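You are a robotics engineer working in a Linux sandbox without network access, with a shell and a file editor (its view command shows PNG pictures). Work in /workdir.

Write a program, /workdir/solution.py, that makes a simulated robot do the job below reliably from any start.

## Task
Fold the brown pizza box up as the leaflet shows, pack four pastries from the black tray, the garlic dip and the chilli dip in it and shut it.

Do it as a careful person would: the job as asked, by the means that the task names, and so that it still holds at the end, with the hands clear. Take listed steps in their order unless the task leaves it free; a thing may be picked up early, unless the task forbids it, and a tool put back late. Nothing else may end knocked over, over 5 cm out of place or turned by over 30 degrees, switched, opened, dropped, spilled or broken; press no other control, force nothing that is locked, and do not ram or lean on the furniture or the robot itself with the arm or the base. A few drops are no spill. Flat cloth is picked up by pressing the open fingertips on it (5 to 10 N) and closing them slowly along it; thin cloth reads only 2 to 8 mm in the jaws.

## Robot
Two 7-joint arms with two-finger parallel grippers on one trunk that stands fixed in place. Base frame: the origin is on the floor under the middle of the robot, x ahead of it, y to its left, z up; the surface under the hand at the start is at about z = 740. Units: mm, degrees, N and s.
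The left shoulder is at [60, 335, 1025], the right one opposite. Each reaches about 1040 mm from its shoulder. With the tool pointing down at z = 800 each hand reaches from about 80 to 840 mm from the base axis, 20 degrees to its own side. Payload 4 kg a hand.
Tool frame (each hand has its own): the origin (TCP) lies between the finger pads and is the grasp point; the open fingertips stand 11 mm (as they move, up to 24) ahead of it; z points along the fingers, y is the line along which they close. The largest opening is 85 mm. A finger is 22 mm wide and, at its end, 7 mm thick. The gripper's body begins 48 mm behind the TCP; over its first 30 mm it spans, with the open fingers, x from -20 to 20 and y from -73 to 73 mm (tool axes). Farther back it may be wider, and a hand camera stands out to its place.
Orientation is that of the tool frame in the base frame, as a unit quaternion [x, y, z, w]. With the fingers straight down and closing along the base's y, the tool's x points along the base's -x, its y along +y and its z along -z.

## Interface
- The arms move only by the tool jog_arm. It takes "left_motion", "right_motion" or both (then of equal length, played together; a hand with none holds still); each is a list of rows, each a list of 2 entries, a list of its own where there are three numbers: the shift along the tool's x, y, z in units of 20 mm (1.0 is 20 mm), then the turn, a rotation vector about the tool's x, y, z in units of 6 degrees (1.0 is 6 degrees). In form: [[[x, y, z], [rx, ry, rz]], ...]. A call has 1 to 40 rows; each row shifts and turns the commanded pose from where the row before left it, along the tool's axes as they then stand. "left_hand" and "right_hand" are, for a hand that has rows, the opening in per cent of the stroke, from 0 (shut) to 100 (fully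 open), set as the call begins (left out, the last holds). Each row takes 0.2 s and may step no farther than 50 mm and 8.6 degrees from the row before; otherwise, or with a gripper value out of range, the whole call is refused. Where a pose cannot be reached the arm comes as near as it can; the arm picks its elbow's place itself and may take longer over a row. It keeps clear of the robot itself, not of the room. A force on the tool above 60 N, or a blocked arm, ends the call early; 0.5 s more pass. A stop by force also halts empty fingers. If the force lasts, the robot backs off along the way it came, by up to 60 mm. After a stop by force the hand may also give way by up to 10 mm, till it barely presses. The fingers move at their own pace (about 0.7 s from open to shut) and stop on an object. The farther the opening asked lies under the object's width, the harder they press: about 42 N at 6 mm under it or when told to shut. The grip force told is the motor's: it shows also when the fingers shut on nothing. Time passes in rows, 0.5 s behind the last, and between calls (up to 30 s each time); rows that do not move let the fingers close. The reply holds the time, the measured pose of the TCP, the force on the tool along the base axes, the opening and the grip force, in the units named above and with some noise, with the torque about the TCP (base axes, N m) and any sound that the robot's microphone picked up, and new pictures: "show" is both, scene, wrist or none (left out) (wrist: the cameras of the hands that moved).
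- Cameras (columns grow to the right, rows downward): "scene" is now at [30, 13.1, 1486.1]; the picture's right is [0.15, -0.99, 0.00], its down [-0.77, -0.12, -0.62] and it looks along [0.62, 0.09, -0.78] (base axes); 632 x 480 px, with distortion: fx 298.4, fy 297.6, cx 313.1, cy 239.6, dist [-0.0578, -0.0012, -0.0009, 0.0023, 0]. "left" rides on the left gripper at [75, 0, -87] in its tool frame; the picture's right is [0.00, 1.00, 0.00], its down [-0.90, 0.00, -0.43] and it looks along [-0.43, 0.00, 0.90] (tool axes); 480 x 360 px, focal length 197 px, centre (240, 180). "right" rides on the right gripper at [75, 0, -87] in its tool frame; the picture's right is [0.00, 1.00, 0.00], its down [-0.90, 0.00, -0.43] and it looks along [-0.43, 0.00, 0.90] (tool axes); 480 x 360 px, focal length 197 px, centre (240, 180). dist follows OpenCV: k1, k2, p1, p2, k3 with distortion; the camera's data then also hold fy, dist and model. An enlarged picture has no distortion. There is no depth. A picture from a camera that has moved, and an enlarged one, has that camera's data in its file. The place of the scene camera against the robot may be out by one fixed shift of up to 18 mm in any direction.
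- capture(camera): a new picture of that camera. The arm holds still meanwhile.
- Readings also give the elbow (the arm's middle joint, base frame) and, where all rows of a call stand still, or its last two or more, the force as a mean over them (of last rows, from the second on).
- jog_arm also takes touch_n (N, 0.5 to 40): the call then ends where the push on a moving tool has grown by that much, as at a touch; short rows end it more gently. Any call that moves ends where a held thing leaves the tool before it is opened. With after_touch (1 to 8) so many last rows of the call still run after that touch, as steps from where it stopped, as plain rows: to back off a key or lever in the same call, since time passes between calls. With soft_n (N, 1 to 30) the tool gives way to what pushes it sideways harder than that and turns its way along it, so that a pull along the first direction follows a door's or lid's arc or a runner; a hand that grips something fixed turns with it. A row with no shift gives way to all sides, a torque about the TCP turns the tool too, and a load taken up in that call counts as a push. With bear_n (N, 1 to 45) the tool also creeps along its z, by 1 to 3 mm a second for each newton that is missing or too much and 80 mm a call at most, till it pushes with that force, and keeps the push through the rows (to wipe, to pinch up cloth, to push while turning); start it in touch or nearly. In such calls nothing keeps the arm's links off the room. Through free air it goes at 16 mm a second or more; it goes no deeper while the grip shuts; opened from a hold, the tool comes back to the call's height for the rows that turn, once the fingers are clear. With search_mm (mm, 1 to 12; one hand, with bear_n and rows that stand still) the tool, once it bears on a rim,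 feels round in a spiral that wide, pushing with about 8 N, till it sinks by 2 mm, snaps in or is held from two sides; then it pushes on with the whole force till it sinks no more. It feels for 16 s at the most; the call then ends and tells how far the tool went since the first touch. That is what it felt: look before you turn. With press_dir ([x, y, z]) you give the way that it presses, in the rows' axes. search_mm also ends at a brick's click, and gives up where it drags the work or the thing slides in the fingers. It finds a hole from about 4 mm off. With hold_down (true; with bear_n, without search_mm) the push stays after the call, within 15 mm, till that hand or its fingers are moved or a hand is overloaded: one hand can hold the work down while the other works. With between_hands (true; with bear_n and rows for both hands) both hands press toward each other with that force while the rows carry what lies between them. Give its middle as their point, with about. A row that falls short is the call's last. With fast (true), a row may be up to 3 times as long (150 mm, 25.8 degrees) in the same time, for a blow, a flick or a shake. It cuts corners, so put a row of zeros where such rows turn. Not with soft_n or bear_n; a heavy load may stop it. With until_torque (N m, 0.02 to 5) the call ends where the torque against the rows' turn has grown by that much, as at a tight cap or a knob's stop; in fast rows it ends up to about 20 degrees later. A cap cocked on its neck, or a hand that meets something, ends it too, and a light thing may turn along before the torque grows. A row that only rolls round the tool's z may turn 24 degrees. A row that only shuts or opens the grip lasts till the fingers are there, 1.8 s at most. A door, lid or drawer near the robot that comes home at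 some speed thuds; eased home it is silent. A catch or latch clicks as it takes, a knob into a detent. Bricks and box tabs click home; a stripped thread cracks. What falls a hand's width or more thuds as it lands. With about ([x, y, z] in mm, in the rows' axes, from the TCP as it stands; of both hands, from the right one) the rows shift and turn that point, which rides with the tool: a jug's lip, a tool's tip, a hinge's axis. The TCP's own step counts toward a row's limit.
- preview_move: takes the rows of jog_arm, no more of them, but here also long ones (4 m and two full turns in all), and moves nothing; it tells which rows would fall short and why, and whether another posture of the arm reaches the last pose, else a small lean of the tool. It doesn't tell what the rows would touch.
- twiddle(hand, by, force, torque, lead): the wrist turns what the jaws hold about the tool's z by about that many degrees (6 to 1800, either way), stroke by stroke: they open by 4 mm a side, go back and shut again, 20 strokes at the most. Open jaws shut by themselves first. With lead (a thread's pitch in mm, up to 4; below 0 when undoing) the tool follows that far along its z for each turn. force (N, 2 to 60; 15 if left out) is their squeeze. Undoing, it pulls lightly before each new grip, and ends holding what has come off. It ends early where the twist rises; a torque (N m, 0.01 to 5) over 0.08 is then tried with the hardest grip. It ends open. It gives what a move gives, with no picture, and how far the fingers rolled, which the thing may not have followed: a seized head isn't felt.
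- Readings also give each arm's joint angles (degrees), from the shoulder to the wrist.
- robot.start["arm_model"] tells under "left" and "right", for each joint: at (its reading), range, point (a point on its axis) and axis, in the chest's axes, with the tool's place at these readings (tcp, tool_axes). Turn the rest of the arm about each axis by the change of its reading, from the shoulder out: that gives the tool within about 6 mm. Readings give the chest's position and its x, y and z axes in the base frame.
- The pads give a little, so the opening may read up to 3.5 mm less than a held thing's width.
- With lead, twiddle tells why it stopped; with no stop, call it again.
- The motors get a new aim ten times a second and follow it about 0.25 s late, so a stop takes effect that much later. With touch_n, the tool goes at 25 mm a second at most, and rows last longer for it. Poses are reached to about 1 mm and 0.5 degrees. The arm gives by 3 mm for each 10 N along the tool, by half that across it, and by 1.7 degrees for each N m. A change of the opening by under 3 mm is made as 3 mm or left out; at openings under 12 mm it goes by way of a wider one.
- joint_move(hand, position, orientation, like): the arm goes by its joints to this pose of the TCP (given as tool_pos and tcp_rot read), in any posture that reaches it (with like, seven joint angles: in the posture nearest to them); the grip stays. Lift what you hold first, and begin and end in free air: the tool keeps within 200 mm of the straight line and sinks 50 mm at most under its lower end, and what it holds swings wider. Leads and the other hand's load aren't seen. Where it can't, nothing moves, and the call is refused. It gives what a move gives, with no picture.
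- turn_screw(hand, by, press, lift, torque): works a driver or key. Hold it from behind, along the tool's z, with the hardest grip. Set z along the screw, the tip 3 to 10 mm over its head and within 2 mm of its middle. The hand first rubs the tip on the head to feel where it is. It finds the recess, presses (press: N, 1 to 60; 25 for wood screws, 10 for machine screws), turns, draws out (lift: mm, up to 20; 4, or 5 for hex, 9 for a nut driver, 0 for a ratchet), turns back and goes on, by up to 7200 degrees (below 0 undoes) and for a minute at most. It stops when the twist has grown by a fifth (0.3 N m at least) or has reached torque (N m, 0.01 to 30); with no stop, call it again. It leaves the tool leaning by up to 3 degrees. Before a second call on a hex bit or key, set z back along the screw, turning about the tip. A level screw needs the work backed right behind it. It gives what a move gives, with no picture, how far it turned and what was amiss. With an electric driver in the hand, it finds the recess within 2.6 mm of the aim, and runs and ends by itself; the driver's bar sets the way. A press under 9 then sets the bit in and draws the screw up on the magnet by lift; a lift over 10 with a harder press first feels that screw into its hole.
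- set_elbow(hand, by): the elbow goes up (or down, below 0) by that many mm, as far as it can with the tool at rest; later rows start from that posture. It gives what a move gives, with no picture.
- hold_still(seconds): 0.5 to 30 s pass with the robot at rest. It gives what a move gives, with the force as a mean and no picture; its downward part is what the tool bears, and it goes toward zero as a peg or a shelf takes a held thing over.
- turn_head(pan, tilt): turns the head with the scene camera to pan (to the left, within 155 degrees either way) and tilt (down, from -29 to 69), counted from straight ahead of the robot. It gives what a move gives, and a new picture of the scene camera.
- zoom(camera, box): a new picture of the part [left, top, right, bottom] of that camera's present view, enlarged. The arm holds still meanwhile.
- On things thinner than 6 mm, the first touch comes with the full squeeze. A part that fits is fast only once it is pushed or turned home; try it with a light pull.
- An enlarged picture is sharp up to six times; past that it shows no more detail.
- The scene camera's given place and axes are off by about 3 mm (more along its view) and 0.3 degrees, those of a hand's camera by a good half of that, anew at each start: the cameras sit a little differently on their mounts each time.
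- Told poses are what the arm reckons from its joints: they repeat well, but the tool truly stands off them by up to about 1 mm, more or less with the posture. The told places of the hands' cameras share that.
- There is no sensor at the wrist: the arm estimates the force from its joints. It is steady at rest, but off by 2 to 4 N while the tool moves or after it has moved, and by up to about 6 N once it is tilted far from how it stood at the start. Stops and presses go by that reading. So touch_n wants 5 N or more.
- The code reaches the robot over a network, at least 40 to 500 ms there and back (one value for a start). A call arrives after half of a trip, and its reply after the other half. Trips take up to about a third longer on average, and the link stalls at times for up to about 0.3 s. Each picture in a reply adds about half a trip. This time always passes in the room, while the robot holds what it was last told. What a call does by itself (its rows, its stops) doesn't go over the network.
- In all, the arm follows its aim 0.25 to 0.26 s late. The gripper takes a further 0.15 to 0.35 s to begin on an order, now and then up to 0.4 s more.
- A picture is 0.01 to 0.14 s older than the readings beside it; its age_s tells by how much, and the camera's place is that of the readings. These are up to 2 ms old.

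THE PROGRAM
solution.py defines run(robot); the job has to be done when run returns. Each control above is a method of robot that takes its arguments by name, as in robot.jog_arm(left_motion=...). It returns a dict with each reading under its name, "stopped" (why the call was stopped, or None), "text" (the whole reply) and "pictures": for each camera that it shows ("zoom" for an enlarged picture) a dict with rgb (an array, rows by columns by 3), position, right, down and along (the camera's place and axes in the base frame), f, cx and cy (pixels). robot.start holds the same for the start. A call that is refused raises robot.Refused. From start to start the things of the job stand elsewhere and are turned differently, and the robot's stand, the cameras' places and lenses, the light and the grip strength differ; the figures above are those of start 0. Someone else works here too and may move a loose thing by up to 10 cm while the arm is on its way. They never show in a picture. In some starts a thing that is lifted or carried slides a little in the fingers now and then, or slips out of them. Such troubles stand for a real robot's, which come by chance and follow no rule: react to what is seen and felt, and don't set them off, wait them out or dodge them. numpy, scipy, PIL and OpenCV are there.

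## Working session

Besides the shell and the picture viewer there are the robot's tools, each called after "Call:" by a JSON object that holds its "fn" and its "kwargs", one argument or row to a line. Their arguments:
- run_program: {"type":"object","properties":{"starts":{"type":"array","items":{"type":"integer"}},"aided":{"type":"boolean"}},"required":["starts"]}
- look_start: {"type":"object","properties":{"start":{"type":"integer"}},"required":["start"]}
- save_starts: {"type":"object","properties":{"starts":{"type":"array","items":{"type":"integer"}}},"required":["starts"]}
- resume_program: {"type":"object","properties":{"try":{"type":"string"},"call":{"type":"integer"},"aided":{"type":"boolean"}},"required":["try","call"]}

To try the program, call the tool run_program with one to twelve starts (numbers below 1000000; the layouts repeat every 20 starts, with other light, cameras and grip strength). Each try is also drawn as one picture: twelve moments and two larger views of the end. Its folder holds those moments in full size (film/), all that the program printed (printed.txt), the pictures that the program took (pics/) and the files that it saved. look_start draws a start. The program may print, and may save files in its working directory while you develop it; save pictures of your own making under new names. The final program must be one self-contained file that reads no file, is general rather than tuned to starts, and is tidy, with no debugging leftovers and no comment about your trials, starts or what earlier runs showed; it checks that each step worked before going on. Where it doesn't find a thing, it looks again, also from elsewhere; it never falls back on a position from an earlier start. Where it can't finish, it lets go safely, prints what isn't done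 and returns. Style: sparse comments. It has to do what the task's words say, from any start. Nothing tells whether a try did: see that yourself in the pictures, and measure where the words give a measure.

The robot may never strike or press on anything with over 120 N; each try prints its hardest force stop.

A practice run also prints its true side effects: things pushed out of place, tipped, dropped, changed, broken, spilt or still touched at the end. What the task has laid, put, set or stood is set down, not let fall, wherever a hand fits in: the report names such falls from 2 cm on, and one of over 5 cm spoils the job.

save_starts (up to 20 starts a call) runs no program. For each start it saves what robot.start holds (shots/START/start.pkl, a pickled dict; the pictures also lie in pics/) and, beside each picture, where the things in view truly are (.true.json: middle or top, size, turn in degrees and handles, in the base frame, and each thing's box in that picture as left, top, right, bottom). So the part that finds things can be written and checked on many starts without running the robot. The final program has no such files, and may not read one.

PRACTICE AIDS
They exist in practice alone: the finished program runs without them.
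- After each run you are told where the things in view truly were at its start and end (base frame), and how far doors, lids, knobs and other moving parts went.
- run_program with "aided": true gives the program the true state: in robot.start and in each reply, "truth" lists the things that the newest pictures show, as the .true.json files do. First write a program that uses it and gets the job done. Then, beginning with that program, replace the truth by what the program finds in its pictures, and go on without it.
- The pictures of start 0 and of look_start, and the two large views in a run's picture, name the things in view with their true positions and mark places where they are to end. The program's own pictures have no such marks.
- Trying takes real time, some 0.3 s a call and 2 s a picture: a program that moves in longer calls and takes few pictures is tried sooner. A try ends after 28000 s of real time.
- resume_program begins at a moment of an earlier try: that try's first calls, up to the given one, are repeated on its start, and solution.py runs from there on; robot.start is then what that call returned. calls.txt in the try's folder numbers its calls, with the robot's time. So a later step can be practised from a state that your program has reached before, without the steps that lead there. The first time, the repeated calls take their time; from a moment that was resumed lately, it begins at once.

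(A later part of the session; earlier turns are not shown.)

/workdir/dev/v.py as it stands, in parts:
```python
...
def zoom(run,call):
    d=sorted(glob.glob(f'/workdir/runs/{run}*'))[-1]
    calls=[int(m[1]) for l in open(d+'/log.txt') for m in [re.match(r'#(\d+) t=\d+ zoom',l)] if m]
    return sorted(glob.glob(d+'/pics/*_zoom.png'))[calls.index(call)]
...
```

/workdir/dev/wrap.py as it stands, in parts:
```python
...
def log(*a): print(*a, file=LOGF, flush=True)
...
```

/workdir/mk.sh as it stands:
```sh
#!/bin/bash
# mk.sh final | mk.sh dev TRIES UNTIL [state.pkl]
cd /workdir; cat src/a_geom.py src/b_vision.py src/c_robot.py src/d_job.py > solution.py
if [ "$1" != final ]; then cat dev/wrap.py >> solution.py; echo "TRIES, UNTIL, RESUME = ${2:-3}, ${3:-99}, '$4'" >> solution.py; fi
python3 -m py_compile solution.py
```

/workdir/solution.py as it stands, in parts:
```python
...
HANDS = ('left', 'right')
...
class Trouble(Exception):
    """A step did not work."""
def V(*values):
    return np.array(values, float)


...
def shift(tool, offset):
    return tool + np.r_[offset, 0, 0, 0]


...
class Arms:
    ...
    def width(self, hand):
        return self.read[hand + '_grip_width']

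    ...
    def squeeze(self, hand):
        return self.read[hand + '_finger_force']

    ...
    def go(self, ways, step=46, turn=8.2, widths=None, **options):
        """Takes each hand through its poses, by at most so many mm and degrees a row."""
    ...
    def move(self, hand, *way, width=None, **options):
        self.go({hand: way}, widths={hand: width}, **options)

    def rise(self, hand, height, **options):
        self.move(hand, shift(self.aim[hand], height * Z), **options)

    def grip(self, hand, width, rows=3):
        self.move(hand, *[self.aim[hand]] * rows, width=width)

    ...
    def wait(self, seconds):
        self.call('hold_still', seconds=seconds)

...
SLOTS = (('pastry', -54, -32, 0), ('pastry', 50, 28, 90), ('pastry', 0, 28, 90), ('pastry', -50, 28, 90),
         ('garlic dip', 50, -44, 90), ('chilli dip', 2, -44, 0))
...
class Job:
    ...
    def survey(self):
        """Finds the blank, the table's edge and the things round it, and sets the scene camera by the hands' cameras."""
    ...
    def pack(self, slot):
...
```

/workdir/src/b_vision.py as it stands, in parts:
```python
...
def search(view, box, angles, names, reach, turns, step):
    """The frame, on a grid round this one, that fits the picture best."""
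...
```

```bash
cd /workdir
python3 - <<'E'
import re,glob
for d in sorted(glob.glob('runs/040_start*')):
    L=[l for l in open(d+'/log.txt') if l.startswith('#')]
    T={int(r[0]):float(r[1]) for l in open(d+'/calls.txt') for r in [l.split()] if r and r[0].isdigit()}
    out=[]
    for i,l in enumerate(L[:-1]):
        if 'jog_arm' in l and 'hold_still' in L[i+1]:
            out.append(f"{'/'.join(re.search(r'w=([\d.]+) g=([\d.]+)',l).groups())}@{T[i+1]-T[i]:.1f}")
    print(d[-3:]); print(' '.join(out[:18])); print(' '.join(out[18:30])); print(' '.join(out[30:]))
E
```

```text
100
29.2/26.7@2.0 30.0/2.8@1.2 31.2/0.8@1.2 31.2/1.1@1.2 29.6/2.6@1.4 31.2/0.3@0.8 32.4/0.1@1.2 32.4/0.1@1.2 32.4/0.0@1.4 32.4/0.1@1.4 32.4/0.0@1.2 32.4/0.1@1.2 33.1/0.1@1.2 33.1/0.0@1.2 33.1/0.0@1.2 33.1/0.1@1.2 33.1/0.0@1.4 33.1/0.1@1.2
42.0/13.9@1.8 42.0/14.1@1.8 42.0/13.4@1.7 42.0/14.1@1.8 42.4/9.7@1.9 42.8/8.0@1.4 42.8/7.0@1.4 42.4/10.1@1.3 42.8/5.2@2.3 43.2/4.4@1.3 51.2/0.5@1.9 42.4/3.0@1.2
42.4/13.0@1.4 42.0/14.2@1.8 42.0/14.3@1.8 42.0/14.1@1.9 42.4/10.1@1.8 42.8/8.1@1.4 42.8/6.8@1.2 42.4/9.7@1.7 41.2/0.0@0.8 41.2/0.2@1.1 41.2/0.0@1.3 41.2/0.1@1.2
t38
32.9/3.1@1.2 32.9/3.1@1.6 32.9/3.4@1.3 32.9/2.9@1.3 32.9/2.6@1.2 32.9/3.4@1.2 32.9/3.1@1.2 32.9/2.9@1.4 32.9/2.9@1.2 32.9/3.0@1.2 32.9/3.2@1.4 32.9/3.1@1.2 33.6/2.5@1.2 33.6/1.7@0.7 31.2/21.7@1.4 33.6/1.5@1.2 33.1/10.0@2.1 33.6/1.5@1.2
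42.5/11.3@1.2 42.5/11.4@1.4 42.5/11.7@1.2 42.5/11.3@1.7 42.5/7.4@1.1 42.5/6.1@1.2 42.5/5.9@1.4 42.5/5.7@1.2 42.7/4.7@1.3 42.7/3.2@1.3 42.7/3.3@1.1 42.7/2.9@1.2
42.5/11.8@2.0 42.5/11.3@1.4 42.5/10.8@1.7 42.5/11.0@1.4 42.5/7.7@1.1 42.7/6.2@1.4 42.7/6.5@1.4 42.7/6.0@1.3 42.7/4.4@1.4 43.2/3.1@1.3 43.2/3.0@1.3 43.2/3.0@1.1
```

```bash
cd /workdir && sed -n 22,30p runs/041_start38/calls.txt; cat > dev/q3.py <<'E'

def run(robot):
    job = Job(robot); job.survey(); arms = job.arms
    def probe(hand, tool, opening, width):
        arms.move(hand, shift(tool, 45 * Z), width=opening)
        arms.move(hand, shift(tool, 30 * Z), tool, step=10)
        other, hits = HANDS[hand == 'left'], 0
        for k in range(10):
            arms.grip(hand, 54, 1)
            arms.grip(hand, 37.5, 1)
            arms.go({hand: [tool], other: [shift(arms.aim[other], (20 if k % 2 else -20) * Z)]}, widths={hand: 33})
            first = f"{arms.width(hand):.1f}/{arms.squeeze(hand):.0f}"
            ims = [robot.zoom(camera=hand, box=[160, 170, 320, 290])['pictures']['zoom']['rgb'] for _ in range(18)]
            small = [cv2.GaussianBlur(im.astype(np.float32), (0, 0), 2) for im in ims]
            d = [float(np.percentile(abs(s - small[0]), 99)) for s in small]
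            arms.wait(.5)
            log('SERIES', k, first, V(*d).round(), f"{arms.width(hand):.1f}/{arms.squeeze(hand):.0f}")
            np.save(f'grip{k}.npy', np.array(ims))
            hits += max(d) > 25
            if hits == 2: break
        arms.grip(hand, 54, 1)
        arms.rise(hand, 80)
        raise Trouble('done')
    job.grip_lightly = probe
    with contextlib.suppress(Trouble):
        job.pack(SLOTS[0])
E
./mk.sh dev 1 && cat dev/q3.py >> solution.py
```

```text
22 50.4 s capture
23 50.5 s capture
24 50.5 s capture
25 50.6 s capture
26 50.7 s capture
27 50.8 s capture
28 50.9 s capture
29 50.9 s capture
30 51.0 s capture
```

Call:
{"fn": "run_program", "kwargs": {
  "starts": [38]
}}

```text
start 38: the program ran to its end; ended at 61 s after 63 calls; force stops 0; side effects: none; picture: runs/044_start38/film.png
truly, at the start (base frame, mm): brown pizza box middle [454.0, -78.0, 741.0], turned -5.0 degrees; pastry middle [417.0, 380.0, 755.0], turned 108.0 degrees; brown pizza box inside top [454.0, -76.0, 743.0], turned -5.0 degrees; pastry middle [615.0, 429.0, 755.0], turned 99.0 degrees; pastry middle [549.0, 412.0, 755.0], turned 102.0 degrees; pastry middle [483.0, 396.0, 755.0], turned 105.0 degrees; garlic dip middle [447.0, -390.0, 756.0], turned 115.0 degrees; chilli dip middle [529.0, -352.0, 756.0], turned 115.0 degrees; brown pizza box front wall middle [444.0, -185.0, 741.0], turned to -0.0 degrees (shut 90.0, open 0.0); brown pizza box lid flap middle [482.0, 228.0, 741.0], turned to 0.0 degrees (shut 90.0, open 0.0); brown pizza box wall top middle [441.0, -213.0, 741.0], turned to -0.0 degrees (shut 90.0, open 0.0); brown pizza box left side middle [327.0, -66.0, 741.0], turned to 0.0 degrees (shut 90.0, open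 0.0); brown pizza box inner wall middle [438.0, -242.0, 741.0], turned to -0.0 degrees (shut 90.0, open 0.0); brown pizza box right side middle [580.0, -90.0, 741.0], turned to 0.0 degrees (shut 90.0, open 0.0); black tray middle [516.0, 404.0, 745.0], turned 104.0 degrees; brown pizza box back wall middle [464.0, 29.0, 741.0], turned to -0.0 degrees (shut 90.0, open 0.0)
truly, at the end (base frame, mm): brown pizza box middle [454.0, -78.0, 741.0], turned -5.0 degrees; pastry middle [417.0, 379.0, 755.0], turned 108.0 degrees; brown pizza box inside top [454.0, -76.0, 743.0], turned -5.0 degrees; pastry middle [615.0, 429.0, 755.0], turned 99.0 degrees; pastry middle [549.0, 412.0, 755.0], turned 102.0 degrees; pastry middle [483.0, 396.0, 755.0], turned 105.0 degrees; garlic dip middle [447.0, -390.0, 756.0], turned 115.0 degrees; chilli dip middle [529.0, -352.0, 756.0], turned 115.0 degrees; black tray middle [516.0, 404.0, 745.0], turned 104.0 degrees; white tray middle [488.0, -371.0, 745.0], turned 115.0 degrees; brown pizza box lid flap middle [482.0, 228.0, 741.0], turned to 0.0 degrees (shut 90.0, open 0.0); brown pizza box left lid wing middle [357.0, 145.0, 741.0], turned to 0.0 degrees (shut 90.0, open 0.0); brown pizza box inner wall middle [438.0, -242.0, 741.0], turned to -0.0 degrees (shut 90.0, open 0.0); brown pizza box lid middle [473.0, 131.0, 741.0], turned to 0.0 degrees (shut 90.0, open 0.0); brown pizza box wall top middle [441.0, -213.0, 741.0], turned to -0.0 degrees (shut 90.0, open 0.0); brown pizza box front wall middle [444.0, -185.0, 741.0], turned to -0.0 degrees (shut 90.0, open 0.0)
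truly, parts that move: brown pizza box front wall turns from 90 (shut) to 0 (open) degrees: -0 at the start, -0 to -0 on the way, -0 at the end; brown pizza box lid flap turns from 90 (shut) to 0 (open) degrees: 0 at the start, 0 to 0 on the way, 0 at the end; brown pizza box wall top turns from 90 (shut) to 0 (open) degrees: -0 at the start, -0 to -0 on the way, -0 at the end; brown pizza box left side turns from 90 (shut) to 0 (open) degrees: 0 at the start, 0 to 0 on the way, 0 at the end; brown pizza box inner wall turns from 90 (shut) to 0 (open) degrees: -0 at the start, -0 to -0 on the way, -0 at the end; brown pizza box right side turns from 90 (shut) to 0 (open) degrees: 0 at the start, 0 to 0 on the way, 0 at the end; brown pizza box back wall turns from 90 (shut) to 0 (open) degrees: -0 at the start, -0 to -0 on the way, -0 at the end; brown pizza box left front ear turns from 90 (shut) to 0 (open) degrees: -0 at the start, -0 to -0 on the way, -0 at the end
```

```bash
cd /workdir && grep -h SERIES runs/044_start*/log.txt | cut -c8-660; sed -n 24,44p runs/044_start38/calls.txt | tr '\n' ';'
```

```text
0 34.1/2 [ 0. 23. 12.  1.  7. 14. 10. 12. 16. 12. 35. 34. 34. 33. 34. 30. 32. 45.] 34.1/2
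1 33.6/1 [ 0.  8. 10. 28. 24.  1. 19.  8. 14. 12. 22. 32. 30. 31. 24. 25. 20. 12.] 33.6/2
24 50.5 s zoom;25 50.6 s zoom;26 50.7 s zoom;27 50.8 s zoom;28 50.8 s zoom;29 50.9 s zoom;30 51.0 s zoom;31 51.1 s zoom;32 51.1 s zoom;33 51.2 s zoom;34 51.3 s zoom;35 51.4 s zoom;36 51.4 s zoom;37 51.5 s zoom;38 51.6 s zoom;39 52.8 s hold_still;40 53.9 s jog_arm;41 55.0 s jog_arm;42 56.3 s jog_arm;43 56.4 s zoom;44 56.4 s zoom;
```

```bash
cd /workdir; ls; wc -l src/*
```

```text
__pycache__
callat.py
dev
mk.sh
mont.py
pics
runs
shots
show_true.py
solution.py
src
src_v1
start0
  183 src/a_geom.py
  248 src/b_vision.py
  158 src/c_robot.py
  805 src/d_job.py
 1394 total
```

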